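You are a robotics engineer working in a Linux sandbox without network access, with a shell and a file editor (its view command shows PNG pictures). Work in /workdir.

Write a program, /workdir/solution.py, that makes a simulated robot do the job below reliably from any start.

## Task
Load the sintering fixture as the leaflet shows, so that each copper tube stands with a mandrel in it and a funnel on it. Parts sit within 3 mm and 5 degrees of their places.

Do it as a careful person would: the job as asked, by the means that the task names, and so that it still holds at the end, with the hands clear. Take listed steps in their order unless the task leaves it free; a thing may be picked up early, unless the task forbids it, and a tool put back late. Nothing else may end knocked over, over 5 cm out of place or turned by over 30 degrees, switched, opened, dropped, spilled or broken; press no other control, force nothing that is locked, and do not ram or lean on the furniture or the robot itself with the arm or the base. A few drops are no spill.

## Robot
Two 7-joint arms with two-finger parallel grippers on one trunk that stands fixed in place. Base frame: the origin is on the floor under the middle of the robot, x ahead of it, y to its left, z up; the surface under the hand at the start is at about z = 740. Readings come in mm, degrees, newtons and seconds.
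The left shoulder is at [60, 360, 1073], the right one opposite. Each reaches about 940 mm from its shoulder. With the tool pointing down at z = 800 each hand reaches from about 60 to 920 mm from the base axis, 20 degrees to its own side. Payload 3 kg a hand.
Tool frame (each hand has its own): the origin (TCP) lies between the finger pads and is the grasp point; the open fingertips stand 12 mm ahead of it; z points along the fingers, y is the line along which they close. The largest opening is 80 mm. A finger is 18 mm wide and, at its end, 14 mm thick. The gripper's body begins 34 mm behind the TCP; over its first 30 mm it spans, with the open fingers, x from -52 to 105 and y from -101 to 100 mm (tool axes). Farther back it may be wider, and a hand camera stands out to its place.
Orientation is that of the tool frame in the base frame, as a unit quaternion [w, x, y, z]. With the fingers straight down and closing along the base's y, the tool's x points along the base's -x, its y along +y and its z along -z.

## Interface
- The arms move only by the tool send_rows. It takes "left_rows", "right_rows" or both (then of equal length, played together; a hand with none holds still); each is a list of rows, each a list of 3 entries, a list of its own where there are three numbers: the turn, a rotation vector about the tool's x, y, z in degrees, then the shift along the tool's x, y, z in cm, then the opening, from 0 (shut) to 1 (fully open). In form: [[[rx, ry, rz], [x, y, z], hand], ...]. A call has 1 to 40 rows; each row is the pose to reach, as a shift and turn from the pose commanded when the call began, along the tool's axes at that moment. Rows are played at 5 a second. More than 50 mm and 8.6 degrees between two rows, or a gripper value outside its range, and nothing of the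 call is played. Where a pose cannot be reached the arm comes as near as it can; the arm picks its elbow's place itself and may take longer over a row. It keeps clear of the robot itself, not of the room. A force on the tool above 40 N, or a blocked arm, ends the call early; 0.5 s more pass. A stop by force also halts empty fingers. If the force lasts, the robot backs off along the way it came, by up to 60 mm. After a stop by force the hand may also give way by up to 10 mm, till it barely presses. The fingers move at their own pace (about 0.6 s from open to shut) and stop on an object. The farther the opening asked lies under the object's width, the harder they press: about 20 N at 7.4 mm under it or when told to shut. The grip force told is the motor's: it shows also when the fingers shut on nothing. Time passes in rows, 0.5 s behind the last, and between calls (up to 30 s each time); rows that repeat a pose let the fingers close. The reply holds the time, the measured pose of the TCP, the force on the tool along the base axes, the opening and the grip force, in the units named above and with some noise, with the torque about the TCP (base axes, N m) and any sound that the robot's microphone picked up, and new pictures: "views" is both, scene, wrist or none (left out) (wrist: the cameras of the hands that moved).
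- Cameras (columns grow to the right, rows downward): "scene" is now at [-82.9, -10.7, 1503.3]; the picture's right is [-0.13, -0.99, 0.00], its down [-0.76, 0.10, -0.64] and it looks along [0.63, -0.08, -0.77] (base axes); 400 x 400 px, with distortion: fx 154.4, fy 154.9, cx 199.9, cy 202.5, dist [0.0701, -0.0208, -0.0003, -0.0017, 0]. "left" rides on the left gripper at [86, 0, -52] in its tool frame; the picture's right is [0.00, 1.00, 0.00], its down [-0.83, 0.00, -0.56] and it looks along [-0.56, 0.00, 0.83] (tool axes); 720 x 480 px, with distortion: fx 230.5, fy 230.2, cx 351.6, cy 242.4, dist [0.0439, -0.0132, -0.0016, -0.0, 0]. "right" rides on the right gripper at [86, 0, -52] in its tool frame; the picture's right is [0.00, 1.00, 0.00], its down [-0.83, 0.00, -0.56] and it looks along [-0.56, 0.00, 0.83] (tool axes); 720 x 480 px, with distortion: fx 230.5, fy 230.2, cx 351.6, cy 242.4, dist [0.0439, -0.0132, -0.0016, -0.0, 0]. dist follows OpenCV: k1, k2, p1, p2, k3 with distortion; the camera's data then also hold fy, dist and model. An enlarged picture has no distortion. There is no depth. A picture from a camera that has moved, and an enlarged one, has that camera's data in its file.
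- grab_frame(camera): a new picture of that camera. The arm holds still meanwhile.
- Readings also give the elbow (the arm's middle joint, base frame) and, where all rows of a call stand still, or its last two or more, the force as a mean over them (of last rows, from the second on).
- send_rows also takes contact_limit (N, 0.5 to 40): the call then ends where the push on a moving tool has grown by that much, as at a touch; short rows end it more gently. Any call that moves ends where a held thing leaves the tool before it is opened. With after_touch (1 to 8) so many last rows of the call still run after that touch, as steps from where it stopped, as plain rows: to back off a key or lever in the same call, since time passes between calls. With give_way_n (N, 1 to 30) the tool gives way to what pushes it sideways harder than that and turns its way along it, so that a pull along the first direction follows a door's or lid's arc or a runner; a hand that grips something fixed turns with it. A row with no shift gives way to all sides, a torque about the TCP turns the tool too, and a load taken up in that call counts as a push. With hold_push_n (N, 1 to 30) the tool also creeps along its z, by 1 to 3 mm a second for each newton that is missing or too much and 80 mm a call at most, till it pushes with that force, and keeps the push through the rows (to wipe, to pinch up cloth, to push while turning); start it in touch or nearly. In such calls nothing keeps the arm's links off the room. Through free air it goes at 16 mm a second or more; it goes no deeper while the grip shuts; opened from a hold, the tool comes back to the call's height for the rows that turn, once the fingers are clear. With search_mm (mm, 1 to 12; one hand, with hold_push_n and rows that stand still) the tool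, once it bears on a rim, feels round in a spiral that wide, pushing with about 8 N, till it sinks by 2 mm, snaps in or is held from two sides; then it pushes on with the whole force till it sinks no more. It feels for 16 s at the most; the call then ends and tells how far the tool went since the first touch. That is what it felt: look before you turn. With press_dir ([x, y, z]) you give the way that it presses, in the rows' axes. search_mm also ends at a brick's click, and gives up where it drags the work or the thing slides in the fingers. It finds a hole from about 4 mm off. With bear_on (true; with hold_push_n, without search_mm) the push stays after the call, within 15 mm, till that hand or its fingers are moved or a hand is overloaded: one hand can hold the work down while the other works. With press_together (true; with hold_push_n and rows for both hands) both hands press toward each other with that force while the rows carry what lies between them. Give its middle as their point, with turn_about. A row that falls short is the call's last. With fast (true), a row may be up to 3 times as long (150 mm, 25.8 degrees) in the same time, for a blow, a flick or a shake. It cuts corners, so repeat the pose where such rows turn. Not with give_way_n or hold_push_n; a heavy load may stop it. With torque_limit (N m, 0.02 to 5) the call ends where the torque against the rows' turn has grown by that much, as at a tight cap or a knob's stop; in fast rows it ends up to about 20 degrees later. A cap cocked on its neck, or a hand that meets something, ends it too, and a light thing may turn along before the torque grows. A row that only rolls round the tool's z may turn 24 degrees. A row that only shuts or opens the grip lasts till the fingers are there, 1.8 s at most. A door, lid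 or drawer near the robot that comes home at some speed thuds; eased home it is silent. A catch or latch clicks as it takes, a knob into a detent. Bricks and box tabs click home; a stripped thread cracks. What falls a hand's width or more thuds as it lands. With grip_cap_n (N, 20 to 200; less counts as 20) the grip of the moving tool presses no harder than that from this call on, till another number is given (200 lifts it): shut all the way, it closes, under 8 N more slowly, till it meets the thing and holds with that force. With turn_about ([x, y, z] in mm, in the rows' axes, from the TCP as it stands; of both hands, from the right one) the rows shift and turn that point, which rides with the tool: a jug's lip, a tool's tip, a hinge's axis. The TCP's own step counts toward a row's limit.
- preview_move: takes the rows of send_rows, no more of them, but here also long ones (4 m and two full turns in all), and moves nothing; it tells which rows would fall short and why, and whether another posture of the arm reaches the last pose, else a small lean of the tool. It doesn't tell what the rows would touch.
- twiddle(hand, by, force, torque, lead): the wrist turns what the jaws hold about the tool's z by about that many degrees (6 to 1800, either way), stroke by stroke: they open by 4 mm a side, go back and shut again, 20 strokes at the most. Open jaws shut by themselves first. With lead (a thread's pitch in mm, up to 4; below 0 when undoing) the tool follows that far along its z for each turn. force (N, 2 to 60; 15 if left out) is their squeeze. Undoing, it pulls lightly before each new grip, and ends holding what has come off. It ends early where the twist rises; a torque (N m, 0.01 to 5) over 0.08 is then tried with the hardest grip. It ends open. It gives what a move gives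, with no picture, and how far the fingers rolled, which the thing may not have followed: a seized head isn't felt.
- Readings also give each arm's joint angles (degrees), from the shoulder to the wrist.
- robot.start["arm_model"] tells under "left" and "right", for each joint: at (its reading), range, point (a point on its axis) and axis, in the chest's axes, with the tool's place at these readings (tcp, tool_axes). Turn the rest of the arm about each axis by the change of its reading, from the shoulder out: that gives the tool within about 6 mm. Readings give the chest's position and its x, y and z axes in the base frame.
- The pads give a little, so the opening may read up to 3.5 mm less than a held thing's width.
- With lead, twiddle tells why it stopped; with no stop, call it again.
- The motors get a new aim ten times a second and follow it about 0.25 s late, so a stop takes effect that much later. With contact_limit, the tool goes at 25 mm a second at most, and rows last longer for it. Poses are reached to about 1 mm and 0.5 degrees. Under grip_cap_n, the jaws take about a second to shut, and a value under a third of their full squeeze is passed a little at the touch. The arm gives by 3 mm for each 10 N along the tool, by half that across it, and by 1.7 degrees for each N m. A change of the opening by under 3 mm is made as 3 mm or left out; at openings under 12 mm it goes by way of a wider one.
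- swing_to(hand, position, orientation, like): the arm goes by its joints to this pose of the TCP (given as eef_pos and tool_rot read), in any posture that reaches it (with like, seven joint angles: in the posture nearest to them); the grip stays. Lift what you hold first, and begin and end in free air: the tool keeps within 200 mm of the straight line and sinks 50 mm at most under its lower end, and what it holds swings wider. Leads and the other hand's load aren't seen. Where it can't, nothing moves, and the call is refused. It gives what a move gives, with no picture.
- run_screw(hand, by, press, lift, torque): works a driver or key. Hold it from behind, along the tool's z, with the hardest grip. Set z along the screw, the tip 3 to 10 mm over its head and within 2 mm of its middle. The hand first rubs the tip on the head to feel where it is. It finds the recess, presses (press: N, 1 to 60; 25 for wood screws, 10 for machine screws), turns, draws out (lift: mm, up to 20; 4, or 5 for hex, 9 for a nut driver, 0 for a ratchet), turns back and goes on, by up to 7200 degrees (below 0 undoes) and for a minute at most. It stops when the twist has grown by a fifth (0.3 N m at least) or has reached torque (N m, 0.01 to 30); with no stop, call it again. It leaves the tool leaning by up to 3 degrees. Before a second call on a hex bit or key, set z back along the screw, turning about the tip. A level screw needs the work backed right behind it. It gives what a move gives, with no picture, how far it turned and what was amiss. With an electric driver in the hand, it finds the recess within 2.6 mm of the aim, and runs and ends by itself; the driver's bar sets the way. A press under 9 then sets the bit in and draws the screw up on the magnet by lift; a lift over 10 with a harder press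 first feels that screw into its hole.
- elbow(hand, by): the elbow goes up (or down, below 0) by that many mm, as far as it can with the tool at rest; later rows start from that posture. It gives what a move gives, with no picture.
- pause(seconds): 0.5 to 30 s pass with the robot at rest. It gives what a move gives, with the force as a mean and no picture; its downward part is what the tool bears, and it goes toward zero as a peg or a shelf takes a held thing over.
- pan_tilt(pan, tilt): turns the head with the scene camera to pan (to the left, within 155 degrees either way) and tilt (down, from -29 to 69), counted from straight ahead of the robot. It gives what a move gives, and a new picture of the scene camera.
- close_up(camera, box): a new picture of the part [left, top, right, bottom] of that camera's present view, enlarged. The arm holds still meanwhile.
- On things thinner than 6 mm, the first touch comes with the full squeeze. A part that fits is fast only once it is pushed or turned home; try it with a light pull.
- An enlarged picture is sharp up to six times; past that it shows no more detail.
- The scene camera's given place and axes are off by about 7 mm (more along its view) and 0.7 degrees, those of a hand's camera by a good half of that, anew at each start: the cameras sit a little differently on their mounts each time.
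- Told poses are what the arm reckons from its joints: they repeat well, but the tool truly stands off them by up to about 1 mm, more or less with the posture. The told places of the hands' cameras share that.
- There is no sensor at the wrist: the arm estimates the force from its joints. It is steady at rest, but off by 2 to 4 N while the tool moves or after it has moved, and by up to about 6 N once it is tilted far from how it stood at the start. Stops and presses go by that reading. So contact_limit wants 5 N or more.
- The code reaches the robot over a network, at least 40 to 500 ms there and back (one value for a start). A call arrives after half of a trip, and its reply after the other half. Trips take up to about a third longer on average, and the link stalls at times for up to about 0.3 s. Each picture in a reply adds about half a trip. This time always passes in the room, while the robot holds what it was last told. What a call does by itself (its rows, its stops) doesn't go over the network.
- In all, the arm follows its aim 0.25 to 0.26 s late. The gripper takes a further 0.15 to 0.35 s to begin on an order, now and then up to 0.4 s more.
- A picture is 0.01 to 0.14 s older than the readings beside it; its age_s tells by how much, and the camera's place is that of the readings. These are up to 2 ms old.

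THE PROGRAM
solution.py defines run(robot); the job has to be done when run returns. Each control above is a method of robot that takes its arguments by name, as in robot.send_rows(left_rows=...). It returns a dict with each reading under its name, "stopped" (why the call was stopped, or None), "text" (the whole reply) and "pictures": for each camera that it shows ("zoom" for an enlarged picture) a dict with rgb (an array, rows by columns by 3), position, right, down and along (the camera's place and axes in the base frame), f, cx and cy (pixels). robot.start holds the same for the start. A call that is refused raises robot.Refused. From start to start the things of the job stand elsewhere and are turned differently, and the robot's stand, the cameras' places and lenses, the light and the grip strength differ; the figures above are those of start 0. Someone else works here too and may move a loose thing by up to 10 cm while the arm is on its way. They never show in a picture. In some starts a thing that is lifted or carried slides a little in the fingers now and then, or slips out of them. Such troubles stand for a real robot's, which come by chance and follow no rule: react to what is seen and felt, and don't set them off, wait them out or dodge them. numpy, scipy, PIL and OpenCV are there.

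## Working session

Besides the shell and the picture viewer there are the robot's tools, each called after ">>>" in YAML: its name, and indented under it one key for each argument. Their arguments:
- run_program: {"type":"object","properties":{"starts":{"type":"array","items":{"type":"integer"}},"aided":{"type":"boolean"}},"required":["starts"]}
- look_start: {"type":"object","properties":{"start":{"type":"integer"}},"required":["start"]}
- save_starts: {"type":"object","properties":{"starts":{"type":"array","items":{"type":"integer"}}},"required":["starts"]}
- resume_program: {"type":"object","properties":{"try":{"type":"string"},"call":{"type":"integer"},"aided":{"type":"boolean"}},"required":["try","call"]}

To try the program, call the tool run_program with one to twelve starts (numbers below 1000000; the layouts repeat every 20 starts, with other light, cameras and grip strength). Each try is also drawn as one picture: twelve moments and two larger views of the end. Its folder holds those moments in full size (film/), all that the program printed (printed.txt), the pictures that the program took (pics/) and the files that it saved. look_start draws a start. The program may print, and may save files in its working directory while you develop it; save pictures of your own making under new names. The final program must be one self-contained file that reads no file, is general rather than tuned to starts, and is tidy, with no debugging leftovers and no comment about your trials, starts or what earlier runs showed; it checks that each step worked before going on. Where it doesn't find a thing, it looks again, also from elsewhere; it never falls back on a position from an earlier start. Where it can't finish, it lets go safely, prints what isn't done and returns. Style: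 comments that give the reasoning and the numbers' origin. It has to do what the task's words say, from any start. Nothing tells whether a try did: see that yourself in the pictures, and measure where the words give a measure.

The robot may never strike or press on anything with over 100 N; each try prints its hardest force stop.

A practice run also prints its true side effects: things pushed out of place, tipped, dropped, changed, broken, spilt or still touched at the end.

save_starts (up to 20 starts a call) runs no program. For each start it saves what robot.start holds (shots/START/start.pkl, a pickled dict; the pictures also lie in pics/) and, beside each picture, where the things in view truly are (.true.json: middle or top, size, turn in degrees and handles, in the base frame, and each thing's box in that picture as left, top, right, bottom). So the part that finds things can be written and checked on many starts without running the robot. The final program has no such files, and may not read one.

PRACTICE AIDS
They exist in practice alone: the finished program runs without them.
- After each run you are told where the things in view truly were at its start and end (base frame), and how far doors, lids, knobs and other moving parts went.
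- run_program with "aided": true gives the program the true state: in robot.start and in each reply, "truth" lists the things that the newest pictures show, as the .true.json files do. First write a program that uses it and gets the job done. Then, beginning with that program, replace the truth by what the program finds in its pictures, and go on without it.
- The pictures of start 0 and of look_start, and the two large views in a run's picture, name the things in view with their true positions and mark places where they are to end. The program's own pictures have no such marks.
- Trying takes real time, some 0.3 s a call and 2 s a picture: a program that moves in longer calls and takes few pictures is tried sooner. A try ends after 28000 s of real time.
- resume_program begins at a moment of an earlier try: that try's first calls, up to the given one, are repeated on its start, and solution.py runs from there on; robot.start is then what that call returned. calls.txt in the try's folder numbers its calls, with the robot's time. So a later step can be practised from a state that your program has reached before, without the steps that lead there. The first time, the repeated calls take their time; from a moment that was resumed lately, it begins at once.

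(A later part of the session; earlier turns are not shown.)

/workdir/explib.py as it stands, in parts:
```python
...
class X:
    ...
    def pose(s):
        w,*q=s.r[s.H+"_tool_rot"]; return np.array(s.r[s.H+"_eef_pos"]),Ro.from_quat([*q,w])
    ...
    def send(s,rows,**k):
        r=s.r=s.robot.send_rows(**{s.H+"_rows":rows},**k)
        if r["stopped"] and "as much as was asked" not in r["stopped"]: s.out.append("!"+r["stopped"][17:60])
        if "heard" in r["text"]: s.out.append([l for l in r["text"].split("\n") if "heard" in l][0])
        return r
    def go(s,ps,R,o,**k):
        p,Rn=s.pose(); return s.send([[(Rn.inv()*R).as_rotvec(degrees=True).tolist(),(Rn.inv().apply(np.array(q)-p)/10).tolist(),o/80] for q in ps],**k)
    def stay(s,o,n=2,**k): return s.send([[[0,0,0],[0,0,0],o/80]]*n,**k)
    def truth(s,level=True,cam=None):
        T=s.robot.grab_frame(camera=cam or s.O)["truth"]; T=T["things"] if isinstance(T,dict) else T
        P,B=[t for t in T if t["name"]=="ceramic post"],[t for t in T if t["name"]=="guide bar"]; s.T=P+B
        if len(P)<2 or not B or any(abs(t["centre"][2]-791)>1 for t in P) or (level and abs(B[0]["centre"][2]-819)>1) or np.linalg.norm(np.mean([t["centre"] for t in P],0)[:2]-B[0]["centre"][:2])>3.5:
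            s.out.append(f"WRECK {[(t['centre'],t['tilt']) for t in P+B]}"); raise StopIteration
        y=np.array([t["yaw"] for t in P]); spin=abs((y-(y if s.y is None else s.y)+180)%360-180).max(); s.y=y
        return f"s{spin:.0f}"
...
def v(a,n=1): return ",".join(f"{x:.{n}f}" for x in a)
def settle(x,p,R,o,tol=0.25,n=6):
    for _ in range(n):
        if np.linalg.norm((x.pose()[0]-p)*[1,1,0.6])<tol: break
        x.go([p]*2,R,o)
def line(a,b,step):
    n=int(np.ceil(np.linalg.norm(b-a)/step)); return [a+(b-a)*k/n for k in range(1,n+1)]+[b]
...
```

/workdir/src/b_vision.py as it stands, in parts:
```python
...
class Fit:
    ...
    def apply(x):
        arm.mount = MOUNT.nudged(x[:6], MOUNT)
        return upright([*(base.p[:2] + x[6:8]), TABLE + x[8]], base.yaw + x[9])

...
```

```bash
cd /workdir && cat src/d_arm.py && sed -n 1,200p src/a_geometry.py
```

```text
# ------------------------------------------------------------------ the arms

class GiveUp(Exception):
    """The job can't go on."""


class FellShort(GiveUp):
    """A joint has come to its end on the way to a pose."""


class Stance(Pose):
    """A tool pose with the fingers closing level. At yaw 0 and pitch 0 they point down
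    and the camera is on the robot's side; pitch leans the gripper over to the camera's
    side. Yaw isn't wrapped, so that moves turn the wrist the way its range allows."""

    def __init__(self, p, yaw, pitch=0.0):
        super().__init__(p, turn([0, 0, yaw]) @ turn([0, 180 - pitch, 0]))
        self.heading, self.pitch = float(yaw), float(pitch)

    def at(self, p):
        return Stance(p, self.heading, self.pitch)

    def moved(self, shift):
        return self.at(self.p + shift)

    def level(self, z):
        return self.at([*self.p[:2], z])

    def towards(self, other, share):
        return Stance(self.p + share * (other.p - self.p), self.heading + share * (other.heading - self.heading),
                      self.pitch + share * (other.pitch - self.pitch))


class Arm:
    """One arm with its gripper and camera. Its world is that of its camera's told places,
    which agree with each other best; the TCP's readings lie a mm or two off them."""

    def __init__(self, robot, name):
        self.robot, self.name = robot, name
        self.side = 1 if name == "left" else -1
        self.shoulder = np.array([60.0, 360.0 * self.side, 1073.0])
        self.mount, self.bias, self.table_tone = MOUNT, np.zeros(3), np.zeros(3)
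        self.part = None  # what it holds
        self.failed = []  # stances in which a pick or a placing came to nothing
        self.lens = robot.start["pictures"][name]
        self.aim = told_camera(self.lens) @ MOUNT.inverse()  # the commanded pose
        self.offset = self.aim.p - robot.start[name + "_eef_pos"]
        self.first_posture = list(robot.start[name + "_joint angles"])
        self.note(robot.start)
        self.opening = min(self.gap, 80.0)
        # At rest it is clear of the other arm's work, with its camera on the fixture.
        self.rest = Stance([340, 500 * self.side, 1090], -55 * self.side, 30)
        self.ready = Stance([610, 320 * self.side, 1070], 0)
        yaw = self.unwrapped(bearing(self.aim.R[:, 1]) - 90, self.aim.p)
        self.stance = Stance(self.aim.p, yaw, np.degrees(np.arctan2(-self.aim.R[2, 0], -self.aim.R[2, 2])))

    def note(self, reply):
        w, *xyz = reply[self.name + "_tool_rot"]
        self.tool = Pose(reply[self.name + "_eef_pos"] + self.offset, Rotation.from_quat([*xyz, w]).as_matrix())
        self.force = np.array(reply[self.name + "_wrist_force"])
        self.gap, self.squeeze = reply[self.name + "_finger_gap"], reply[self.name + "_finger_force"]
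        self.wound = abs(reply[self.name + "_joint angles"][0]) > 90  # its shoulder has turned over
        if "crash" in str(reply.get("heard")):
            raise GiveUp("something was heard to break")

    def unwrapped(self, yaw, p):
        """The last joint's range (-209 to 119) is lopsided by 45 degrees about the
        direction in which the arm reaches."""
        middle = bearing(p - self.shoulder) - 45 * self.side
        return middle + wrap(yaw - middle)

    def posture(self, stance):
        """With the elbow up: how far the wrist is from the shoulder, and the angles of its
        three joints. By the arm model the upper arm is 327 mm long and the forearm 393, its
        roll axis dips 12 degrees, and the wrist lies 207 mm up the tool's axis and 88 aside."""
        fingers, forearm = stance.R[:, 2], unit(stance.p - self.shoulder)
        for _ in range(4):
            aside = unit(forearm - (forearm @ fingers) * fingers)
            reach = stance.p - 207 * fingers - 88 * aside - self.shoulder
            span, hinge = length(reach), unit(np.cross(UP, reach))
            dip = np.degrees(np.arccos(min((span ** 2 + 393 ** 2 - 327 ** 2) / (2 * 393 * span), 1))) + 12
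            forearm = turn(dip * hinge) @ unit(reach)
        bend = np.cross(forearm, fingers)
        roll = stance.heading - bearing(reach)
        roll += wrap(bearing(aside @ stance.R * [-1, -1, 0]) - roll)
        return span, bearing([bend @ hinge, fingers @ hinge]), bearing([forearm @ fingers, length(bend)]), roll

    def strain(self, stance):
        """Under 0 where the pose is comfortably in reach, over 1 where it isn't reached.
        A straight wrist is avoided: passing through it, the arm winds itself up."""
        span, twist, bend, roll = self.posture(stance)
        return max((span - 660) / 45, (260 - span) / 60, (abs(twist) - 70) / 40, (35 - bend) / 25,
                   (abs(roll + 45 * self.side) - 125) / 27)

    def play(self, poses, **options):
        rows = [[turn_of(self.aim.R.T @ pose.R).tolist(), (self.aim.into(pose.p) / 10).tolist(), self.opening / 80]
                for pose in poses]
        reply = self.robot.send_rows(**{self.name + "_rows": rows}, **options)
        self.note(reply)
        if reply["stopped"] and "contact" not in str(options): log("STOP", self.name, self.tool.p, reply["stopped"][:150])  #DEV
        self.said = reply["text"]  #DEV
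        return reply["stopped"]

    def go(self, *stances, pace=45.0, touch=None):
        """Moves through the stances on straight lines, `pace` mm a row, and tells whether
        it arrived. With `touch` it goes gently and stops at that force.

        Each call lands with a fresh error of about 0.4 mm and 0.2 degrees, so rows are
        reckoned from the commanded pose; chasing the reading would add two such errors."""
        path, last = [], self.stance.at(self.aim.p)
        askew = turn_of(last.R.T @ self.aim.R)
        for stance in stances:
            angle = np.hypot(stance.heading - last.heading, stance.pitch - last.pitch) + length(askew)
            count = int(np.ceil(max(length(stance.p - last.p) / pace, angle / 8.0, 1e-6)))
            for share in np.arange(1, count + 1) / count:
                step = last.towards(stance, share)
                path.append((step, step @ Pose(R=turn((1 - share) * askew))))
            last, askew = stance, np.zeros(3)
        path.append(path[-1])  # a row at rest, so that a picture taken next is sharp and true
        for first in range(0, len(path), 40):
            leg = path[first:first + 40]
            if self.play([pose for _, pose in leg], **({"contact_limit": touch} if touch else {})):
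                # The command is now the measured pose; after a touch it stays on the line.
                self.stance, last = min([(self.stance, self.aim)] + leg, key=lambda row: row[1].apart(self.tool))
                along, shift = unit(leg[-1][1].p - self.aim.p), self.tool.p - last.p
                self.aim = Pose(last.p + (along * (shift @ along) if touch else shift), self.tool.R)
                self.stance = self.stance.at(self.aim.p)
                return False
            self.stance, self.aim = leg[-1]
        # The reckoned command is drawn to the readings: slowly within their scatter, at
        # once beyond it.
        error, twist = self.tool.p - self.aim.p, turn_of(self.aim.R.T @ self.tool.R)
        self.aim = Pose(self.aim.p + error * (0.2 + 0.8 * ramp(length(error), 1, 3)),
                        self.aim.R @ turn(twist * (0.15 + 0.85 * ramp(length(twist), 0.4, 1.2))))
        if length(error) > 4: log("DRIFT", self.name, error, twist)  #DEV
        if length(error) > 12 or length(twist) > 5:
            raise FellShort("an arm can't reach a pose")
        return True

    def swing(self, stance):
        """Rises, and goes by its joints to a stance, in the posture that it had at the start.
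        That undoes a wound-up joint, and passes the upright upper arm, where a straight
        move may turn the shoulder over."""
        self.play([self.aim.moved(rise * UP) for rise in spaced(0, max(self.ready.p[2] - self.aim.p[2], 1), 25)])
        x, y, z, w = Rotation.from_matrix(stance.R).as_quat()
        self.note(self.robot.swing_to(hand=self.name, position=(stance.p - self.offset).tolist(),
                                      orientation=[w, x, y, z], like=self.first_posture))
        self.stance, self.aim = stance, self.tool
        log("  swing", self.name, self.tool.p - stance.p)  #DEV

    def grip(self, opening):
        self.opening = float(np.clip(opening, 0, 80))
        self.play([self.aim] * 2)
        return self.gap

    def holds(self):
        """Whether the fingers press on something; a post that slides is caught by its pin."""
        return self.gap > 3 and self.squeeze > 5

    def look(self, points=None, most=4.0):
        """A picture: the whole frame, or enlarged (`most` times at most) round the points."""
        if points is None:
            picture = self.robot.grab_frame(camera=self.name)["pictures"][self.name]
        else:
            frame = np.array(self.lens["rgb"].shape[1::-1], float)
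            uv = np.clip(pixels(self.lens, (self.tool @ self.mount).into(points)), 0, frame)
            size = frame * min(1, max(1 / most, *(1.15 * np.ptp(uv, axis=0) / frame)))
            corner = np.clip((uv.min(0) + uv.max(0) - size) / 2, 0, frame - size)
            box = [int(v) for v in (*corner, *(corner + size))]
            picture = self.robot.close_up(camera=self.name, box=box)["pictures"]["zoom"]
        view = View(picture, self)
        self.shift_world(0.3 * (view.tool.p - self.tool.p))
        return view

    def shift_world(self, by):
        self.offset, self.aim, self.tool = self.offset + by, self.aim.moved(by), self.tool.moved(by)

"""Load the sintering fixture as its leaflet shows.

Order of the leaflet: two ceramic posts into the base's outer holes, the guide bar
onto the posts, three tubes through the bar, a mandrel into each tube, a funnel onto
each tube.

Everything is found by laying the outline of a known shape on the edges in the hand
cameras' pictures. The clamped base is the target that calibrates those cameras. Each
part is measured where it stands, again in the fingers, and once more in its seat.

Lengths are mm, angles degrees, forces N. A shape's frame has its origin in the middle
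of its underside, z up and x along its length.
"""
import contextlib
import copy
import itertools

import cv2
import numpy as np
from scipy.optimize import least_squares
from scipy.spatial.transform import Rotation

TABLE = 740.0
UP = np.array([0.0, 0.0, 1.0])


# ------------------------------------------------------------------ geometry

def turn(vector):
    return Rotation.from_rotvec(vector, degrees=True).as_matrix()


def turn_of(matrix):
    return Rotation.from_matrix(matrix).as_rotvec(degrees=True)


def unit(v):
    return v / np.maximum(np.linalg.norm(v, axis=-1, keepdims=True), 1e-9)


def length(v):
    return float(np.linalg.norm(v))


def wrap(angle, period=360.0):
    return (angle + period / 2) % period - period / 2


def bearing(v):
    return float(np.degrees(np.arctan2(v[1], v[0])))


def grid(*axes):
    return np.stack(np.meshgrid(*axes, indexing="ij"), -1).reshape(-1, len(axes))


def spaced(low, high, step):
    return np.linspace(low, high, int(np.ceil(abs(high - low) / step)) + 1)


def circle(count):
    angles = np.linspace(0, 2 * np.pi, count, endpoint=False)
    return np.c_[np.cos(angles), np.sin(angles), 0 * angles]


class Pose:
    """A frame: origin p, and axes as the columns of R."""

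    def __init__(self, p=(0, 0, 0), R=np.eye(3)):
        self.p, self.R = np.array(p, float), np.array(R, float)

    def __matmul__(self, other):
        return Pose(self.out(other.p), self.R @ other.R)

    def out(self, points):
        return np.asarray(points, float) @ self.R.T + self.p

    def into(self, points):
        return (np.asarray(points, float) - self.p) @ self.R

    def inverse(self):
        return Pose(-self.p @ self.R, self.R.T)

    def moved(self, shift):
        return Pose(self.p + shift, self.R)

    def nudged(self, by, about):
        """Shifted by by[:3] and turned by by[3:], both in the frame `about`."""
        return about @ Pose(by[:3], turn(by[3:])) @ about.inverse() @ self

    def apart(self, other):
        """The distance from another pose, a degree counting as a mm."""
        return length(self.p - other.p) + length(turn_of(self.R.T @ other.R))

    @property
    def yaw(self):
        return bearing(self.R[:, 0])

    @property
    def tilt(self):
        return float(np.degrees(np.arccos(np.clip(self.R[2, 2], -1, 1))))


def upright(p, yaw=0.0):
    return Pose(p, turn([0, 0, yaw]))


def pierced(box, eye, points):
    """Which points have the box (low corner, high corner) between them and the eye."""
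    rays = points - eye
    cuts = (box[:, None] - eye) / np.where(abs(rays) < 1e-9, 1e-9, rays)
    enter, leave = cuts.min(0).max(1), cuts.max(0).min(1)
    return (enter < leave) & (enter < 1) & (leave > 0)


# ------------------------------------------------------------------ shapes
# In a shape's own frame, outline(eye) gives the edges seen from `eye` as points, their
# tangents and their weights, and hides(eye, points) tells which points it covers.
# `skin` is a cloud of surface points for clearance checks.

class Block:
    """A box with a row of chamfered holes, given as (x, radius)."""

    CHAMFER = 1.7

    def __init__(self, size, holes=()):
        self.size, self.holes = np.array(size, float), holes
        a, b, self.height = self.size / [2, 2, 1]
        self.box = np.array([(-a, -b, 0), (a, b, self.height)])
        cloud = grid(spaced(-a, a, 7), spaced(-b, b, 7), spaced(0, self.height, 8))
        self.skin = cloud[(abs(cloud[:, 0]) == a) | (abs(cloud[:, 1]) == b) | (cloud[:, 2] == self.height)]

    def outline(self, eye):
        half, points, tangents = self.size / 2, [], []
        for across, sign in itertools.product((0, 1), (-1, 1)):
            along = np.eye(3)[1 - across]
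            run = spaced(2 - half[1 - across], half[1 - across] - 2, 3 if across else 2)
            foot = run[:, None] * along + sign * half[across] * np.eye(3)[across]
            # A side that is seen clearly adds its lower edge, thinly: shadow blurs it.
            edges = [foot + self.height * UP]
            if sign * eye[across] - half[across] > 0.15 * eye[2]:
                edges.append(foot[::3])
            points += edges
            tangents += [np.tile(along, (len(edge), 1)) for edge in edges]
        # Either rim of a chamfer can be the bolder one, by the light, so both are drawn.
        for x, radius in self.holes:
            out = circle(16)
            foot = radius * out + [x, 0, self.height - self.CHAMFER]
            facing = ((eye - foot) * (UP - out)).sum(1) > 0
            points += [foot + self.CHAMFER * (out + UP), foot[facing]]
            tangents += [np.cross(UP, out), np.cross(UP, out[facing])]
        points = np.vstack(points)
        return points, np.vstack(tangents), np.ones(len(points))

    def hides(self, eye, points):
        return pierced(self.box + [[0.6], [-0.6]], eye, points)


class Turned:
    """A solid of revolution; the profile (z, radius) runs up its outside."""

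    def __init__(self, profile, bore=0.0, mouth=0.0):
        """`bore` and `mouth` are the radii of the openings in its underside and its top."""
        self.outside = np.array(profile, float)
        self.height, self.radius = self.outside[-1, 0], self.outside[:, 1].max()
        self.thickest = self.outside[self.outside[:, 1] == self.radius, 0]  # where that stretch begins and ends
        underside = [(1, bore), (0, bore)] if bore else [(0, 0)]
        top = [(self.height, mouth), (self.height - 1, mouth)] if mouth else [(self.height, 0)]
        self.profile = np.vstack([underside, self.outside, top])
        self.skin = np.vstack([self.radius_at(z) * circle(int(self.radius) + 5) + z * UP
                               for z in spaced(0, self.height, 5)])

    def radius_at(self, z):
        return np.interp(z, *self.outside.T, left=0, right=0)

    def contains(self, points):
        return np.hypot(points[..., 0], points[..., 1]) < self.radius_at(points[..., 2]) - 0.25

    def outline(self, eye):
        """Only its ends and steps tell how far the part is along its axis, so the edges
        near them weigh five times as much as the middle of a long flank."""
        far, towards = max(np.hypot(eye[0], eye[1]), 1e-6), np.arctan2(eye[1], eye[0])
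        steps = np.diff(self.profile, axis=0)
        normals = unit(np.c_[-steps[:, 1], steps[:, 0]])
        rows = []
        # Flanks: the two lines on each cone along which the sight grazes it.
        for (z0, r0), (dz, dr) in zip(self.profile, steps):
            cosine = (r0 + dr / dz * (eye[2] - z0)) / far if dz > 2 else 1
            if abs(cosine) < 1:
                up = spaced(0.7, dz - 0.7, 2)[:, None]
                weights = 0.4 + 1.6 * np.exp(-(np.minimum(up, dz - up) / 10) ** 2)
                for angle in towards + np.arccos(cosine) * np.array([-1, 1]):
                    out = np.array([np.cos(angle), np.sin(angle), 0])
                    run = dr / dz * out + UP
                    rows.append(np.hstack([r0 * out + z0 * UP + up * run, 0 * up + unit(run), weights]))
        # Rims: where a face in sight meets one out of sight, or makes a sharp corner.
        # A rim seen edge-on would count twice on one line, so its weight is halved; from
        # over 200 mm away it is only a few pixels across, and counts ever less.
        for k in range(1, len(steps)):
            z, r = self.profile[k]
```

```bash
cd /workdir && ls runs | tail -30 && ls runs/071* && cat runs/071*/printed.txt | tail -5 && tail -30 runs/071*/calls.txt | cut -c1-260
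```

```text
047_start62
048_start63
048_start64
048_start65
048_start66
048_start68
048_start69
049_start66
050_start66
051_start66
052_start66
053_start66
054_start66
055_start66
056_start66
057_start66
058_start66
059_start66
060_start66
061_start66
062_start66
063_start66
064_start66
065_start66
066_start66
067_start66
068_start66
069_start66
070_start66
071_start66
calls.txt
film
film.png
pics
printed.txt
solution.py
cycles 1 !(right hand): the force on the tool passed  heard: crash WRECK [([12500.0, 8502.0, -59978.0], 4), ([660.0, 45.0, 791.0], 0), ([713.0, -4.0, 758.0], 90)]
91 160.4 s close_up
92 162.8 s send_rows
93 164.6 s send_rows
94 168.2 s send_rows
95 168.5 s close_up
96 170.4 s send_rows
97 170.7 s close_up
98 171.1 s close_up
99 173.6 s send_rows
100 177.0 s send_rows
101 177.3 s grab_frame
102 182.2 s send_rows
103 184.2 s send_rows
104 185.8 s send_rows
105 187.0 s send_rows
106 188.1 s send_rows
107 189.3 s send_rows
108 190.5 s send_rows
109 191.7 s send_rows
110 192.9 s send_rows
111 194.1 s send_rows
112 195.7 s send_rows
113 199.9 s send_rows
114 201.1 s send_rows
115 202.2 s send_rows
116 203.4 s send_rows
117 204.6 s send_rows
118 208.8 s send_rows
119 210.3 s send_rows
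120 210.7 s grab_frame
```

```bash
cd /workdir && sed -n 200,310p src/a_geometry.py && cat exp21.py && cat exp22.py
```

```text
            z, r = self.profile[k]
            out = circle(int(24 + 2 * r))
            facing = [n[0] * (eye[2] - z) + n[1] * (out @ eye - r) > 0 for n in normals[k - 1:k + 1]]
            sharp = normals[k - 1] @ normals[k] < 0.6
            keep = (facing[0] != facing[1]) | (sharp & facing[0] & facing[1])
            weight = min(2, 0.8 + r / 4) * (min(1, 0.5 + abs(eye[2] - z) / far) if keep.all() else 1)
            weight *= min(1, 200 / length(eye - z * UP)) ** 2
            rows.append(np.c_[r * out + z * UP, np.cross(UP, out), np.full(len(out), weight)][keep])
        rows = np.vstack(rows)
        sight = rows[:, None, :3] + unit(eye - rows[:, :3])[:, None] * np.arange(1.5, 70, 1.5)[:, None]
        rows = rows[~self.contains(sight).any(1)]
        return rows[:, :3], rows[:, 3:6], rows[:, 6]

    def hides(self, eye, points):
        """Each line of sight is tried where it passes nearest to the axis."""
        rays = unit(eye - points) + 1e-9
        nearest = -(points * rays)[:, :2].sum(1) / (rays[:, :2] ** 2).sum(1)
        ends = np.sort(([0.1, self.height - 0.1] - points[:, 2:]) / rays[:, 2:], axis=1)
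        along = np.maximum(np.clip(nearest, *ends.T)[:, None] + [-8, -3, 0, 3, 8], 0)
        return self.contains(points[:, None] + rays[:, None] * along[..., None]).any(1)

    def lying(self, point, pointing):
        """Its pose at rest on its side, the middle over the point and the top pointing
        that way. It tilts to where its middle comes lowest."""
        z, r = self.outside.T
        tilts = np.radians(np.arange(-12, 12.5, 0.5))
        heights = (np.outer(np.cos(tilts), r) - np.outer(np.sin(tilts), z - self.height / 2)).max(1)
        R = turn([0, 0, pointing]) @ turn([0, 90 - np.degrees(tilts[heights.argmin()]), 0])
        return Pose(point + heights.min() * UP - R[:, 2] * self.height / 2, R)

    def end_for_end(self, pose):
        """Its pose at rest in the same place, the other way round."""
        if lies(pose):
            return pose.nudged(np.array([0, 0, 0, 0, 0, 180]), upright(middle(self, pose)))
        return pose @ Pose(self.height * UP, turn([180, 0, 0]))


class Group:
    """Shapes that stand together, each as (shape, pose)."""

    def __init__(self, members):
        self.members = members

    def outline(self, eye):
        rows = []
        for k, (shape, pose) in enumerate(self.members):
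            points, tangents, weights = shape.outline(pose.into(eye))
            row = np.c_[pose.out(points), tangents @ pose.R.T, weights]
            rows.append(row[~Group(self.members[:k] + self.members[k + 1:]).hides(eye, row[:, :3])])
        rows = np.vstack(rows)
        return rows[:, :3], rows[:, 3:6], rows[:, 6]

    def hides(self, eye, points):
        hidden = np.zeros(len(points), bool)
        for shape, pose in self.members:
            hidden |= shape.hides(pose.into(eye), pose.into(points))
        return hidden


class Leaflet:
    """An A3 sheet that stands on its long edge and leans back along y by 28 degrees."""

    WIDTH, SLOPE = 420, 298
    PLANE = Pose(R=turn([90 - 28, 0, 0]))

    def __init__(self):
        # The skin is a little larger and 3 mm nearer, for the error in finding it.
        self.skin = self.points(grid(spaced(-220, 220, 10), spaced(0, self.SLOPE + 10, 10))) - [0, 3, 0]

    def points(self, uv):
        return uv @ self.PLANE.R[:, :2].T

    def outline(self, eye):
        sides = grid([-self.WIDTH / 2, self.WIDTH / 2], spaced(5, self.SLOPE - 5, 5))
        top = grid(spaced(5 - self.WIDTH / 2, self.WIDTH / 2 - 5, 5), [self.SLOPE])
        tangents = np.vstack([0 * sides + [0, 1], 0 * top + [1, 0]])
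        return self.points(np.vstack([sides, top])), self.points(tangents), np.ones(len(tangents))

    def hides(self, eye, points):
        box = np.array([(-self.WIDTH / 2, 0, -2), (self.WIDTH / 2, self.SLOPE, -1)])
        return pierced(box, self.PLANE.into(eye), self.PLANE.into(points))


def middle(shape, pose):
    return pose.out(shape.height / 2 * UP)


def lies(pose):
    return 20 < pose.tilt < 160


def course(shape, pose):
    """Which way a thing points on the table; None for a round one that stands."""
    if isinstance(shape, Turned):
        return bearing(pose.R[:, 2]) if lies(pose) else None
    return pose.yaw


# Sizes of the kit, measured from enlarged side and top views of each piece.
POST_X, TUBE_X = (-95.0, 95.0), (-48.0, 0.0, 48.0)
BASE = Block((236, 70, 28), [(x, 5.15) for x in POST_X] + [(x, 6.2) for x in TUBE_X])
BAR = Block((220, 36, 12), [(x, 4.6) for x in POST_X] + [(x, 6.7) for x in TUBE_X])
CLAMP = Block((26, 22, 40))
SHORT_STAND, LONG_STAND = Block((88, 56, 30)), Block((132, 56, 30))
POST = Turned([(0, 4), (1, 5), (18, 5), (18, 9), (63, 9), (63, 4), (77, 4), (81, 2)])
TUBE = Turned([(0, 4.2), (8, 6), (110, 6)], mouth=4.8)
MANDREL = Turned([(0, 1.9), (4, 3.5), (131, 3.5), (135, 1.9)])
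FUNNEL = Turned([(0, 12), (34, 12), (40.5, 17), (50, 17)], bore=7, mouth=14.5)
LEAFLET = Leaflet()
ALONE = Group([])
def let_go(x,p0,R0):
    if V==0: x.stay(50)
    if V==1:
        p=x.pose()[0]; x.go([p+2.5*Z]*2,R0,0); x.stay(50)
    if V==2:
        for o in (31,34.5,38): x.stay(o,2)
        x.stay(50)
    x.stay(50,2)
def run(robot):
    x=X(robot); p0,R0=x.pose(); k=-1
    try:
        x.truth()
        for k in range(N):
            let_go(x,p0,R0); s=x.truth()
            if int(s[1:])>2: x.out.append(f"{k}:{s}")
            x.go([p0]*2,R0,50); x.stay(0)
            x.go([p0+4*Z,p0+8*Z,p0+8*Z],R0,0)
            x.go(line(p0+8*Z,p0-6*Z,2.5),R0,0,contact_limit=7)
    except StopIteration: pass
    print("V",V,"cycles",k+1," ".join(x.out)[-400:])
def run(robot):
    x=X(robot); p0,R0=x.pose(); k=-1; c=p0+[-0.7,-0.8,0]; d=np.array([*D,0.0]); ts=""
    try:
        x.truth(); x.go([p0+4*Z,c+8*Z+d,c+8*Z+d],R0,0)
        for k in range(N):
            x.go(line(c+d+8*Z,c+d-6*Z,2.5),R0,0,contact_limit=7); e=x.pose()[0]-c
            if k<6: x.truth(False); ts+=x.tilts()+f"({v(e)}) "
            x.stay(50); x.stay(50,2); s=x.truth()
            if int(s[1:])>2: x.out.append(f"{k}:{s}")
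            x.go([c+d*[1,0.3,0]]*2,R0,50); x.stay(0)
            x.go([c+4*Z+d*[1,0.6,0],c+8*Z+d,c+8*Z+d],R0,0)
    except StopIteration: x.out.append(v(e))
    print("D",D,"cycles",k+1,ts," ".join(x.out)[-400:])
```

```bash
cd /workdir && cat > exp33.py <<'EOF'
def run(robot):
    x=X(robot); p0,R0=x.pose(); k=-1; last="first"
    try:
        x.truth(); x.stay(OPEN); x.truth()
        z=R0.apply(Z); y=R0.apply([0,1,0]); 
        now=np.degrees(np.arctan2(np.cross(-Z,z)@y,-z[2]))
        R=Ro.from_rotvec(y*(np.sign(now)*PITCH-now),degrees=True)*R0
        x.go([p0]*1,Ro.from_rotvec(y*(np.sign(now)*PITCH-now)/2,degrees=True)*R0,50)
        x.go([p0]*2,R,50)
        for k in range(N):
            off=OFFS[k%len(OFFS)]; last=off
            g=p0+[-0.5,off,DZ]; x.go(line(x.pose()[0],g,30)+[g],R,50); x.stay(0); g=g-[0,0.5,0]
            x.go([g+3*Z,g+6*Z,g+6*Z],R,0)
            x.go(line(g+6*Z,g-6*Z,2.5),R,0,contact_limit=7)
            e=x.pose()[0]-p0
            x.stay(OPEN); s=x.truth()
            if int(s[1:])>4: x.out.append(f"{k}:{s}")
    except StopIteration: pass
    print("cycles",k+1,last,v(x.pose()[0]-p0),v(x.pose()[1].apply(Z),2)," ".join(x.out)[-400:])
EOF
(cat explib.py; echo "N=100; OFFS=[24,-24]; PITCH=12.4; OPEN=50; DZ=-0.4"; cat exp33.py) > solution.py
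```

```text
(no output)
```

>>> resume_program:
  try: "048_start66"
  call: 100
  aided: true

```text
start 66: the program ran to its end; ended at 180 s after 3 calls; force stops 0; side effects: sin bar is still touched; picture: runs/072_start66/film.png
truly, at the start (base frame, mm): ceramic post middle [463.0, 169.0, 792.0], turned -86.0 degrees; ceramic post middle [466.0, 125.0, 792.0], turned -86.0 degrees; guide bar middle [498.0, -24.0, 746.0], turned 36.0 degrees; swaged tube middle [728.0, 242.0, 801.0], turned -86.0 degrees; swaged tube middle [731.0, 198.0, 801.0], turned -86.0 degrees; swaged tube middle [734.0, 155.0, 801.0], turned -86.0 degrees; steel mandrel middle [703.0, -318.0, 813.0], turned -64.0 degrees; steel mandrel middle [722.0, -357.0, 813.0], turned -64.0 degrees; steel mandrel middle [742.0, -397.0, 813.0], turned -64.0 degrees; powder funnel middle [738.0, 40.0, 765.0], turned 111.0 degrees; powder funnel middle [507.0, -149.0, 765.0], turned -18.0 degrees; powder funnel middle [627.0, -315.0, 765.0], turned -177.0 degrees; tube stand middle [731.0, 198.0, 755.0], turned -86.0 degrees; post stand middle [465.0, 147.0, 755.0], turned -86.0 degrees; mandrel stand middle [722.0, -357.0, 755.0], turned -64.0 degrees
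truly, at the end (base frame, mm): ceramic post middle [660.0, -146.0, 791.0], turned -144.0 degrees; ceramic post middle [661.0, 46.0, 791.0], turned -114.0 degrees; guide bar middle [655.0, -53.0, 828.0], turned 93.0 degrees; swaged tube middle [728.0, 242.0, 801.0], turned -86.0 degrees; swaged tube middle [731.0, 198.0, 801.0], turned -86.0 degrees; swaged tube middle [734.0, 155.0, 801.0], turned -86.0 degrees; steel mandrel middle [703.0, -318.0, 813.0], turned -64.0 degrees; steel mandrel middle [722.0, -357.0, 813.0], turned -64.0 degrees; powder funnel middle [738.0, 40.0, 765.0], turned 111.0 degrees; powder funnel middle [507.0, -149.0, 765.0], turned -18.0 degrees; powder funnel middle [627.0, -315.0, 765.0], turned -177.0 degrees; tube stand middle [731.0, 198.0, 755.0], turned -86.0 degrees; sintering leaflet middle [925.0, 52.0, 873.0], turned -77.0 degrees; post stand middle [464.0, 147.0, 755.0], turned -86.0 degrees; mandrel stand middle [722.0, -357.0, 755.0], turned -64.0 degrees
cycles 0 first 0.0,0.0,0.0 0.00,-0.22,-0.98 WRECK [([660.0, -146.0, 791.0], 2), ([661.0, 46.0, 791.0], 2), ([655.0, -53.0, 828.0], 7)]
```

```bash
cd /workdir && sed -n 85,110p runs/072_start66/calls.txt; echo; sed -n 85,106p runs/048_start66/calls.txt; echo; grep -n "guide bar" -A14 runs/048_start66/printed.txt | tail -30 | cut -c1-200
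```

```text
85 154.2 s send_rows
86 154.5 s grab_frame
87 156.4 s send_rows
88 156.7 s close_up
89 158.2 s send_rows
90 160.1 s send_rows
91 160.4 s close_up
92 162.8 s send_rows
93 164.6 s send_rows
94 168.2 s send_rows
95 168.5 s close_up
96 170.4 s send_rows
97 170.7 s close_up
98 171.1 s close_up
99 173.6 s send_rows
100 177.0 s send_rows
101 177.3 s grab_frame
102 179.0 s send_rows
103 179.3 s grab_frame

85 154.2 s send_rows
86 154.5 s grab_frame
87 156.4 s send_rows
88 156.7 s close_up
89 158.2 s send_rows
90 160.1 s send_rows
91 160.4 s close_up
92 162.8 s send_rows
93 164.6 s send_rows
94 168.2 s send_rows
95 168.5 s close_up
96 170.4 s send_rows
97 170.7 s close_up
98 171.1 s close_up
99 173.6 s send_rows
100 177.0 s send_rows
101 178.6 s send_rows
102 183.0 s send_rows
103 184.7 s send_rows
104 188.0 s swing_to
```

View /workdir/runs/072_start66/film.png

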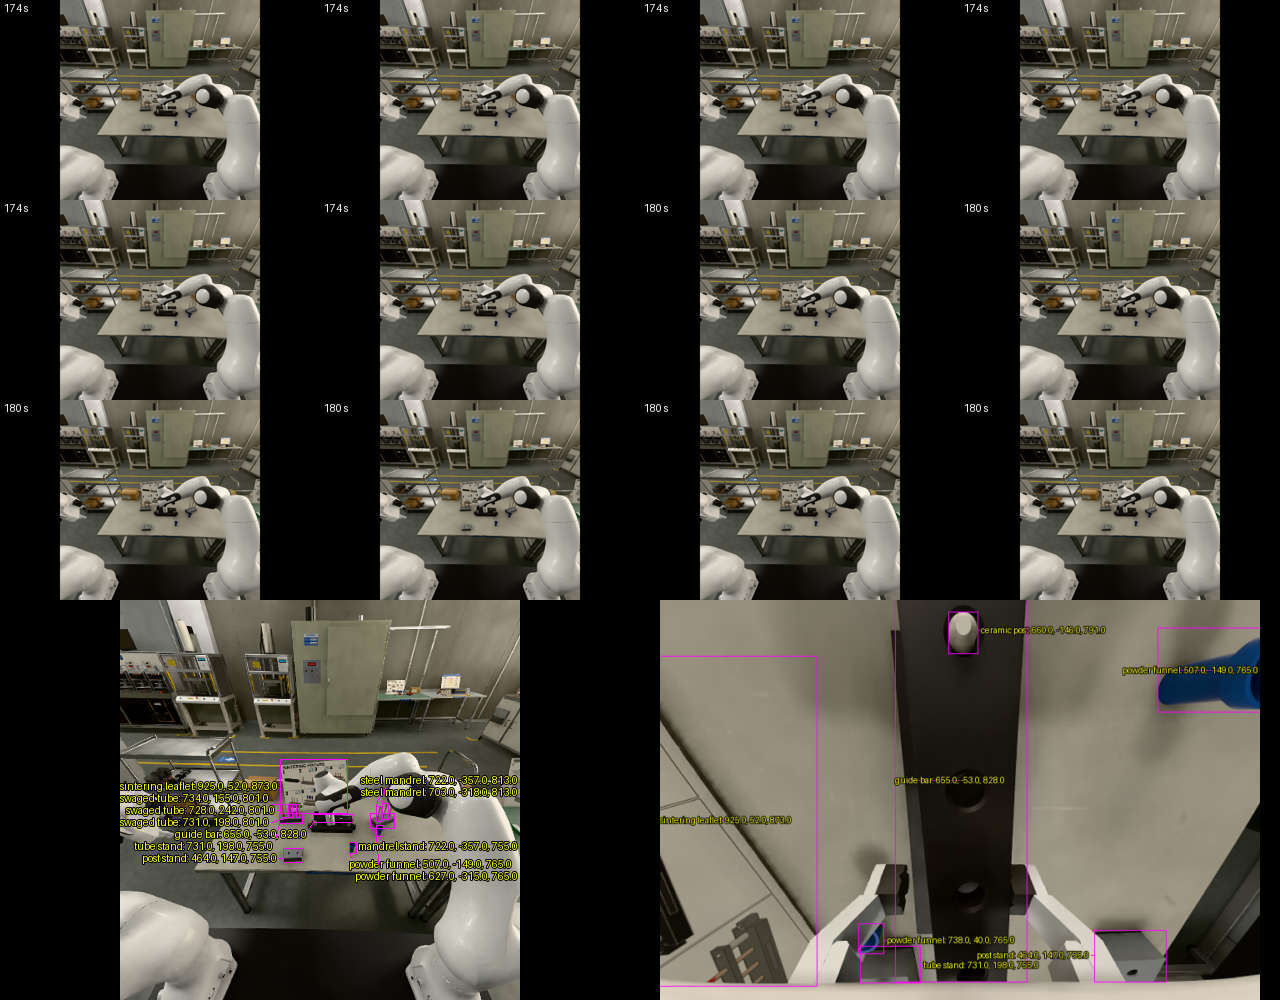

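```bash
cd /workdir && cat > exp33.py <<'EOF'
def run(robot):
    x=X(robot); p0,R0=x.pose(); k=-1; last="first"
    try:
        x.truth()
        z=R0.apply(Z); y=R0.apply([0,1,0]); 
        now=np.degrees(np.arctan2(np.cross(-Z,z)@y,-z[2]))
        turn=lambda share: Ro.from_rotvec(y*(np.sign(now)*PITCH-now)*share,degrees=True)*R0
        R=turn(1)
        up=p0+35*Z; t=np.array([545,0,p0[2]-73.]); tu=np.array([545,0,up[2]])
        x.go(line(p0,up,8)+line(up,tu,20)+line(tu,t+8*Z,20),R0,0)
        x.go(line(t+8*Z,t-6*Z,2.5),R0,0,contact_limit=7); t1=x.pose()[0]; x.stay(50)
        d=np.array([0,OFFS[0],DZ])
        for s in (0.25,0.5,0.75): x.go([t1+[0,OFFS[0]*s,5]],turn(s),50)
        x.go([t1+d]*2,R,50); settle(x,t1+d,R,50); x.stay(0)
        x.go(line(t1+d,tu+d,15)+line(tu+d,up+d,20),R,0); settle(x,up+d,R,0)
        x.go(line(up+d,p0+d-6*Z,2.5),R,0,contact_limit=7)
        x.truth(); last=OFFS[0]
        for k in range(N):
            x.stay(OPEN); s=x.truth()
            if int(s[1:])>4: x.out.append(f"{k}:{s}")
            last=OFFS[(k+1)%len(OFFS)]
            g=p0+[-0.5,last,DZ]; x.go(line(x.pose()[0],g,30)+[g],R,50); x.stay(0); g=g-[0,0.5,0]
            x.go([g+3*Z,g+6*Z,g+6*Z],R,0)
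            x.go(line(g+6*Z,g-6*Z,2.5),R,0,contact_limit=7)
    except StopIteration: pass
    print("cycles",k+1,last,v(x.pose()[0]-p0),v(x.pose()[1].apply(Z),2)," ".join(x.out)[-400:])
EOF
(cat explib.py; echo "N=100; OFFS=[24,-24]; PITCH=12.4; OPEN=50; DZ=-0.4"; cat exp33.py) > solution.py
```

```text
(no output)
```

>>> resume_program:
  try: "048_start66"
  call: 100
  aided: true

```text
start 66: the program ran to its end; ended at 426 s after 169 calls; force stops 0; side effects: sin post1 broken; sin bar is still touched; bit~0/0 is still touched; picture: runs/073_start66/film.png
truly, at the start (base frame, mm): ceramic post middle [463.0, 169.0, 792.0], turned -86.0 degrees; ceramic post middle [466.0, 125.0, 792.0], turned -86.0 degrees; guide bar middle [498.0, -24.0, 746.0], turned 36.0 degrees; swaged tube middle [728.0, 242.0, 801.0], turned -86.0 degrees; swaged tube middle [731.0, 198.0, 801.0], turned -86.0 degrees; swaged tube middle [734.0, 155.0, 801.0], turned -86.0 degrees; steel mandrel middle [703.0, -318.0, 813.0], turned -64.0 degrees; steel mandrel middle [722.0, -357.0, 813.0], turned -64.0 degrees; steel mandrel middle [742.0, -397.0, 813.0], turned -64.0 degrees; powder funnel middle [738.0, 40.0, 765.0], turned 111.0 degrees; powder funnel middle [507.0, -149.0, 765.0], turned -18.0 degrees; powder funnel middle [627.0, -315.0, 765.0], turned -177.0 degrees; tube stand middle [731.0, 198.0, 755.0], turned -86.0 degrees; post stand middle [465.0, 147.0, 755.0], turned -86.0 degrees; mandrel stand middle [722.0, -357.0, 755.0], turned -64.0 degrees
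truly, at the end (base frame, mm): ceramic post middle [661.0, -146.0, 792.0], turned -74.0 degrees; ceramic post middle [12500.0, 7500.0, -59978.0], turned -126.0 degrees; guide bar middle [654.0, -54.0, 834.0], turned 95.0 degrees; swaged tube middle [728.0, 242.0, 801.0], turned -86.0 degrees; swaged tube middle [731.0, 198.0, 801.0], turned -86.0 degrees; swaged tube middle [734.0, 155.0, 801.0], turned -86.0 degrees; powder funnel middle [739.0, 41.0, 765.0], turned 110.0 degrees; powder funnel middle [507.0, -149.0, 765.0], turned -18.0 degrees; powder funnel middle [627.0, -315.0, 765.0], turned -177.0 degrees; tube stand middle [731.0, 198.0, 755.0], turned -86.0 degrees; sintering leaflet middle [925.0, 52.0, 873.0], turned -77.0 degrees; post stand middle [464.0, 147.0, 755.0], turned -86.0 degrees; mandrel stand middle [722.0, -357.0, 755.0], turned -64.0 degrees
cycles 25 24 0.4,23.9,-0.1 -0.00,-0.21,-0.98 22:s6 heard: crash WRECK [([661.0, -146.0, 792.0], 3), ([12500.0, 7500.0, -59978.0], 1), ([654.0, -54.0, 834.0], 10)]
```

```bash
cd /workdir && (cat explib.py; echo "N=150; OFFS=[0]; PITCH=0; OPEN=50; DZ=-1.9"; cat exp33.py) > solution.py
```

```text
(no output)
```

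>>> resume_program:
  try: "048_start66"
  call: 100
  aided: true

```text
start 66: the program ran to its end; ended at 363 s after 129 calls; force stops 1, the hardest at 72 N; side effects: sin post1 broken; picture: runs/074_start66/film.png
truly, at the start (base frame, mm): ceramic post middle [463.0, 169.0, 792.0], turned -86.0 degrees; ceramic post middle [466.0, 125.0, 792.0], turned -86.0 degrees; guide bar middle [498.0, -24.0, 746.0], turned 36.0 degrees; swaged tube middle [728.0, 242.0, 801.0], turned -86.0 degrees; swaged tube middle [731.0, 198.0, 801.0], turned -86.0 degrees; swaged tube middle [734.0, 155.0, 801.0], turned -86.0 degrees; steel mandrel middle [703.0, -318.0, 813.0], turned -64.0 degrees; steel mandrel middle [722.0, -357.0, 813.0], turned -64.0 degrees; steel mandrel middle [742.0, -397.0, 813.0], turned -64.0 degrees; powder funnel middle [738.0, 40.0, 765.0], turned 111.0 degrees; powder funnel middle [507.0, -149.0, 765.0], turned -18.0 degrees; powder funnel middle [627.0, -315.0, 765.0], turned -177.0 degrees; tube stand middle [731.0, 198.0, 755.0], turned -86.0 degrees; post stand middle [465.0, 147.0, 755.0], turned -86.0 degrees; mandrel stand middle [722.0, -357.0, 755.0], turned -64.0 degrees
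truly, at the end (base frame, mm): ceramic post middle [660.0, -143.0, 791.0], turned -124.0 degrees; ceramic post middle [12501.0, 7497.0, -59978.0], turned -76.0 degrees; guide bar middle [660.0, -48.0, 803.0], turned 90.0 degrees; swaged tube middle [728.0, 242.0, 801.0], turned -86.0 degrees; swaged tube middle [731.0, 198.0, 801.0], turned -86.0 degrees; swaged tube middle [734.0, 155.0, 801.0], turned -86.0 degrees; steel mandrel middle [703.0, -318.0, 813.0], turned -64.0 degrees; steel mandrel middle [722.0, -357.0, 813.0], turned -64.0 degrees; steel mandrel middle [742.0, -397.0, 813.0], turned -64.0 degrees; powder funnel middle [738.0, 40.0, 765.0], turned 111.0 degrees; powder funnel middle [507.0, -149.0, 765.0], turned -18.0 degrees; powder funnel middle [627.0, -315.0, 765.0], turned -177.0 degrees; tube stand middle [731.0, 198.0, 755.0], turned -86.0 degrees; sintering leaflet middle [925.0, 52.0, 873.0], turned -77.0 degrees; post stand middle [464.0, 147.0, 755.0], turned -86.0 degrees; mandrel stand middle [722.0, -357.0, 755.0], turned -64.0 degrees
cycles 19 0 -0.4,-0.1,-3.9 -0.01,-0.00,-1.00 !(right hand): the force on the tool passed  heard: crash WRECK [([660.0, -143.0, 791.0], 3), ([12501.0, 7497.0, -59978.0], 8), ([660.0, -48.0, 803.0], 10)]
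```

```bash
cd /workdir && tail -14 runs/074_start66/calls.txt; echo; tail -14 runs/073_start66/calls.txt; ls runs/074_start66/film; cat exp23.py | head -30; cat exp24.py | head -30
```

```text
216 345.9 s send_rows
217 346.2 s grab_frame
218 347.7 s send_rows
219 349.8 s send_rows
220 351.1 s send_rows
221 352.9 s send_rows
222 354.3 s send_rows
223 354.6 s grab_frame
224 356.1 s send_rows
225 357.3 s send_rows
226 358.7 s send_rows
227 360.7 s send_rows
228 362.3 s send_rows
229 362.5 s grab_frame

256 407.9 s send_rows
257 408.2 s grab_frame
258 409.9 s send_rows
259 412.0 s send_rows
260 413.4 s send_rows
261 415.2 s send_rows
262 416.7 s send_rows
263 417.0 s grab_frame
264 418.7 s send_rows
265 420.8 s send_rows
266 422.2 s send_rows
267 424.1 s send_rows
268 425.7 s send_rows
269 425.9 s grab_frame
00_174s.png
01_184s.png
02_208s.png
03_220s.png
04_233s.png
05_246s.png
06_275s.png
07_291s.png
08_307s.png
09_325s.png
10_361s.png
11_363s.png
def run(robot):
    x=X(robot); p0,R0=x.pose()
    for k in range(14):
        x.r=robot.pause(seconds=1.0); p,R=x.pose()
        print(x.r["clock"],v(x.f),v(x.r[x.H+"_ft_torque"],2),x.gap,x.r[x.H+"_finger_force"],v(p-p0),v((R*R0.inv()).as_rotvec(degrees=True),1))
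    try: x.stay(50); x.stay(50,2); print(x.truth())
    except StopIteration: print(x.out)
def series(x,n):
    F=[]
    for k in range(n):
        x.r=x.robot.pause(seconds=0.5); F.append([x.f[2],x.r[x.H+"_ft_torque"][0]*10])
    F=np.array(F); return " ".join(f"{a:.1f}/{b:.1f}" for a,b in F)
def run(robot):
    x=X(robot); p0,R0=x.pose(); print(series(x,18))
    try:
        for k in range(4):
            x.stay(50); x.stay(50,2); print(x.truth())
            x.go([p0]*2,R0,50); x.stay(0)
            x.go([p0+4*Z,p0+8*Z,p0+8*Z],R0,0)
            if k==0: print("air",series(x,10))
            x.go(line(p0+8*Z,p0-6*Z,2.5),R0,0,contact_limit=7)
            print(series(x,12))
    except StopIteration: print(x.out)
```

```bash
cd /workdir && cat > exp34.py <<'EOF'
def run(robot):
    x=X(robot); p0,R0=x.pose(); n=0; name=None
    try:
        x.truth()
        for name,(axis,deg,opening,calls) in enumerate(PLAN):
            R=Ro.from_rotvec(np.array(axis)*deg,degrees=True)*R0; n=0
            x.go([p0]*2,R,0 if name==0 else 50)
            if name==0: x.out.append("gap %.1f f %s"%(x.gap,v(x.f)))
            for c in range(calls):
                x.go([p0],R,0); t=x.r["clock"]
                x.send([[[0,0,0],[0,0,0],o/80] for o in [opening,0]*9+[opening]]); n+=10
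                s=x.truth()
                if int(s[1:])>4: x.out.append(f"{n}:{s}")
            x.out.append(f"[{deg} ok {n} {x.r['clock']-t:.0f}s]")
    except StopIteration: x.out.append(f"{x.r['clock']-t:.0f}s")
    print("cond",name,"cycles",n," ".join(x.out)[-600:])
EOF
(cat explib.py; echo "PLAN=[(Z,3,50,20),(Z,1.5,50,20),(Z,0,50,20)]"; cat exp34.py) > solution.py
```

```text
(no output)
```

>>> resume_program:
  try: "048_start66"
  call: 100
  aided: true

```text
start 66: the program ran to its end; ended at 196 s after 5 calls; force stops 0; side effects: sin post0 broken; picture: runs/075_start66/film.png
truly, at the start (base frame, mm): ceramic post middle [463.0, 169.0, 792.0], turned -86.0 degrees; ceramic post middle [466.0, 125.0, 792.0], turned -86.0 degrees; guide bar middle [498.0, -24.0, 746.0], turned 36.0 degrees; swaged tube middle [728.0, 242.0, 801.0], turned -86.0 degrees; swaged tube middle [731.0, 198.0, 801.0], turned -86.0 degrees; swaged tube middle [734.0, 155.0, 801.0], turned -86.0 degrees; steel mandrel middle [703.0, -318.0, 813.0], turned -64.0 degrees; steel mandrel middle [722.0, -357.0, 813.0], turned -64.0 degrees; steel mandrel middle [742.0, -397.0, 813.0], turned -64.0 degrees; powder funnel middle [738.0, 40.0, 765.0], turned 111.0 degrees; powder funnel middle [507.0, -149.0, 765.0], turned -18.0 degrees; powder funnel middle [627.0, -315.0, 765.0], turned -177.0 degrees; tube stand middle [731.0, 198.0, 755.0], turned -86.0 degrees; post stand middle [465.0, 147.0, 755.0], turned -86.0 degrees; mandrel stand middle [722.0, -357.0, 755.0], turned -64.0 degrees
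truly, at the end (base frame, mm): ceramic post middle [12502.0, 8501.0, -59978.0], turned -80.0 degrees; ceramic post middle [660.0, 43.0, 791.0], turned -79.0 degrees; guide bar middle [660.0, -52.0, 803.0], turned 90.0 degrees; swaged tube middle [728.0, 242.0, 801.0], turned -86.0 degrees; swaged tube middle [731.0, 198.0, 801.0], turned -86.0 degrees; swaged tube middle [734.0, 155.0, 801.0], turned -86.0 degrees; steel mandrel middle [703.0, -318.0, 813.0], turned -64.0 degrees; steel mandrel middle [722.0, -357.0, 813.0], turned -64.0 degrees; powder funnel middle [738.0, 40.0, 765.0], turned 111.0 degrees; powder funnel middle [507.0, -149.0, 765.0], turned -18.0 degrees; powder funnel middle [627.0, -315.0, 765.0], turned -177.0 degrees; tube stand middle [731.0, 198.0, 755.0], turned -86.0 degrees; sintering leaflet middle [925.0, 52.0, 873.0], turned -77.0 degrees; post stand middle [464.0, 147.0, 755.0], turned -86.0 degrees; mandrel stand middle [722.0, -357.0, 755.0], turned -64.0 degrees
cond 0 cycles 10 gap 35.7 f -2.2,0.8,1.1 heard: crash WRECK [([12502.0, 8501.0, -59978.0], 4), ([660.0, 43.0, 791.0], 3), ([660.0, -52.0, 803.0], 10)] 16s
```

```bash
cd /workdir && cat > exp35.py <<'EOF'
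def run(robot):
    x=X(robot); p0,R0=x.pose(); n=0; name="first"; t=x.r["clock"]
    z=R0.apply(Z); y=R0.apply([0,1,0]); now=np.degrees(np.arctan2(np.cross(-Z,z)@y,-z[2]))
    def turn_to(p,R):
        for _ in range(8):
            q,Rn=x.pose(); d=(R*Rn.inv()).as_rotvec(degrees=True); a=np.linalg.norm(d)
            x.go([q+(p-q)*min(1,7/max(a,1e-3))]*2,Ro.from_rotvec(d*min(1,7/max(a,1e-3)),degrees=True)*Rn,50)
            if a<7: break
    try:
        x.truth(); x.stay(50); x.truth()
        for name,(off,h,pitch,opening,calls) in enumerate(PLAN):
            R=Ro.from_rotvec(y*(np.sign(now)*pitch-now),degrees=True)*R0; n=0
            g=p0+[-0.5,off,h-15.4]; turn_to(g,R)
            for c in range(calls):
                x.go([g]*2,R,50); t=x.r["clock"]
                x.send([[[0,0,0],[0,0,0],o/80] for o in [0,opening]*10]); n+=10
                s=x.truth()
                if int(s[1:])>4: x.out.append(f"{n}:{s}")
            x.out.append(f"[{name} ok {n} {x.r['clock']-t:.0f}s]")
    except StopIteration: x.out.append(f"{x.r['clock']-t:.0f}s gap {x.gap}")
    print("cond",name,"cycles",n," ".join(x.out)[-600:])
EOF
(cat explib.py; echo "PLAN=[(0,16,0,50,15),(0,18.5,0,50,15),(0,6,0,50,15),(0,13.5,0,50,15)]"; cat exp35.py) > solution.py
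```

```text
(no output)
```

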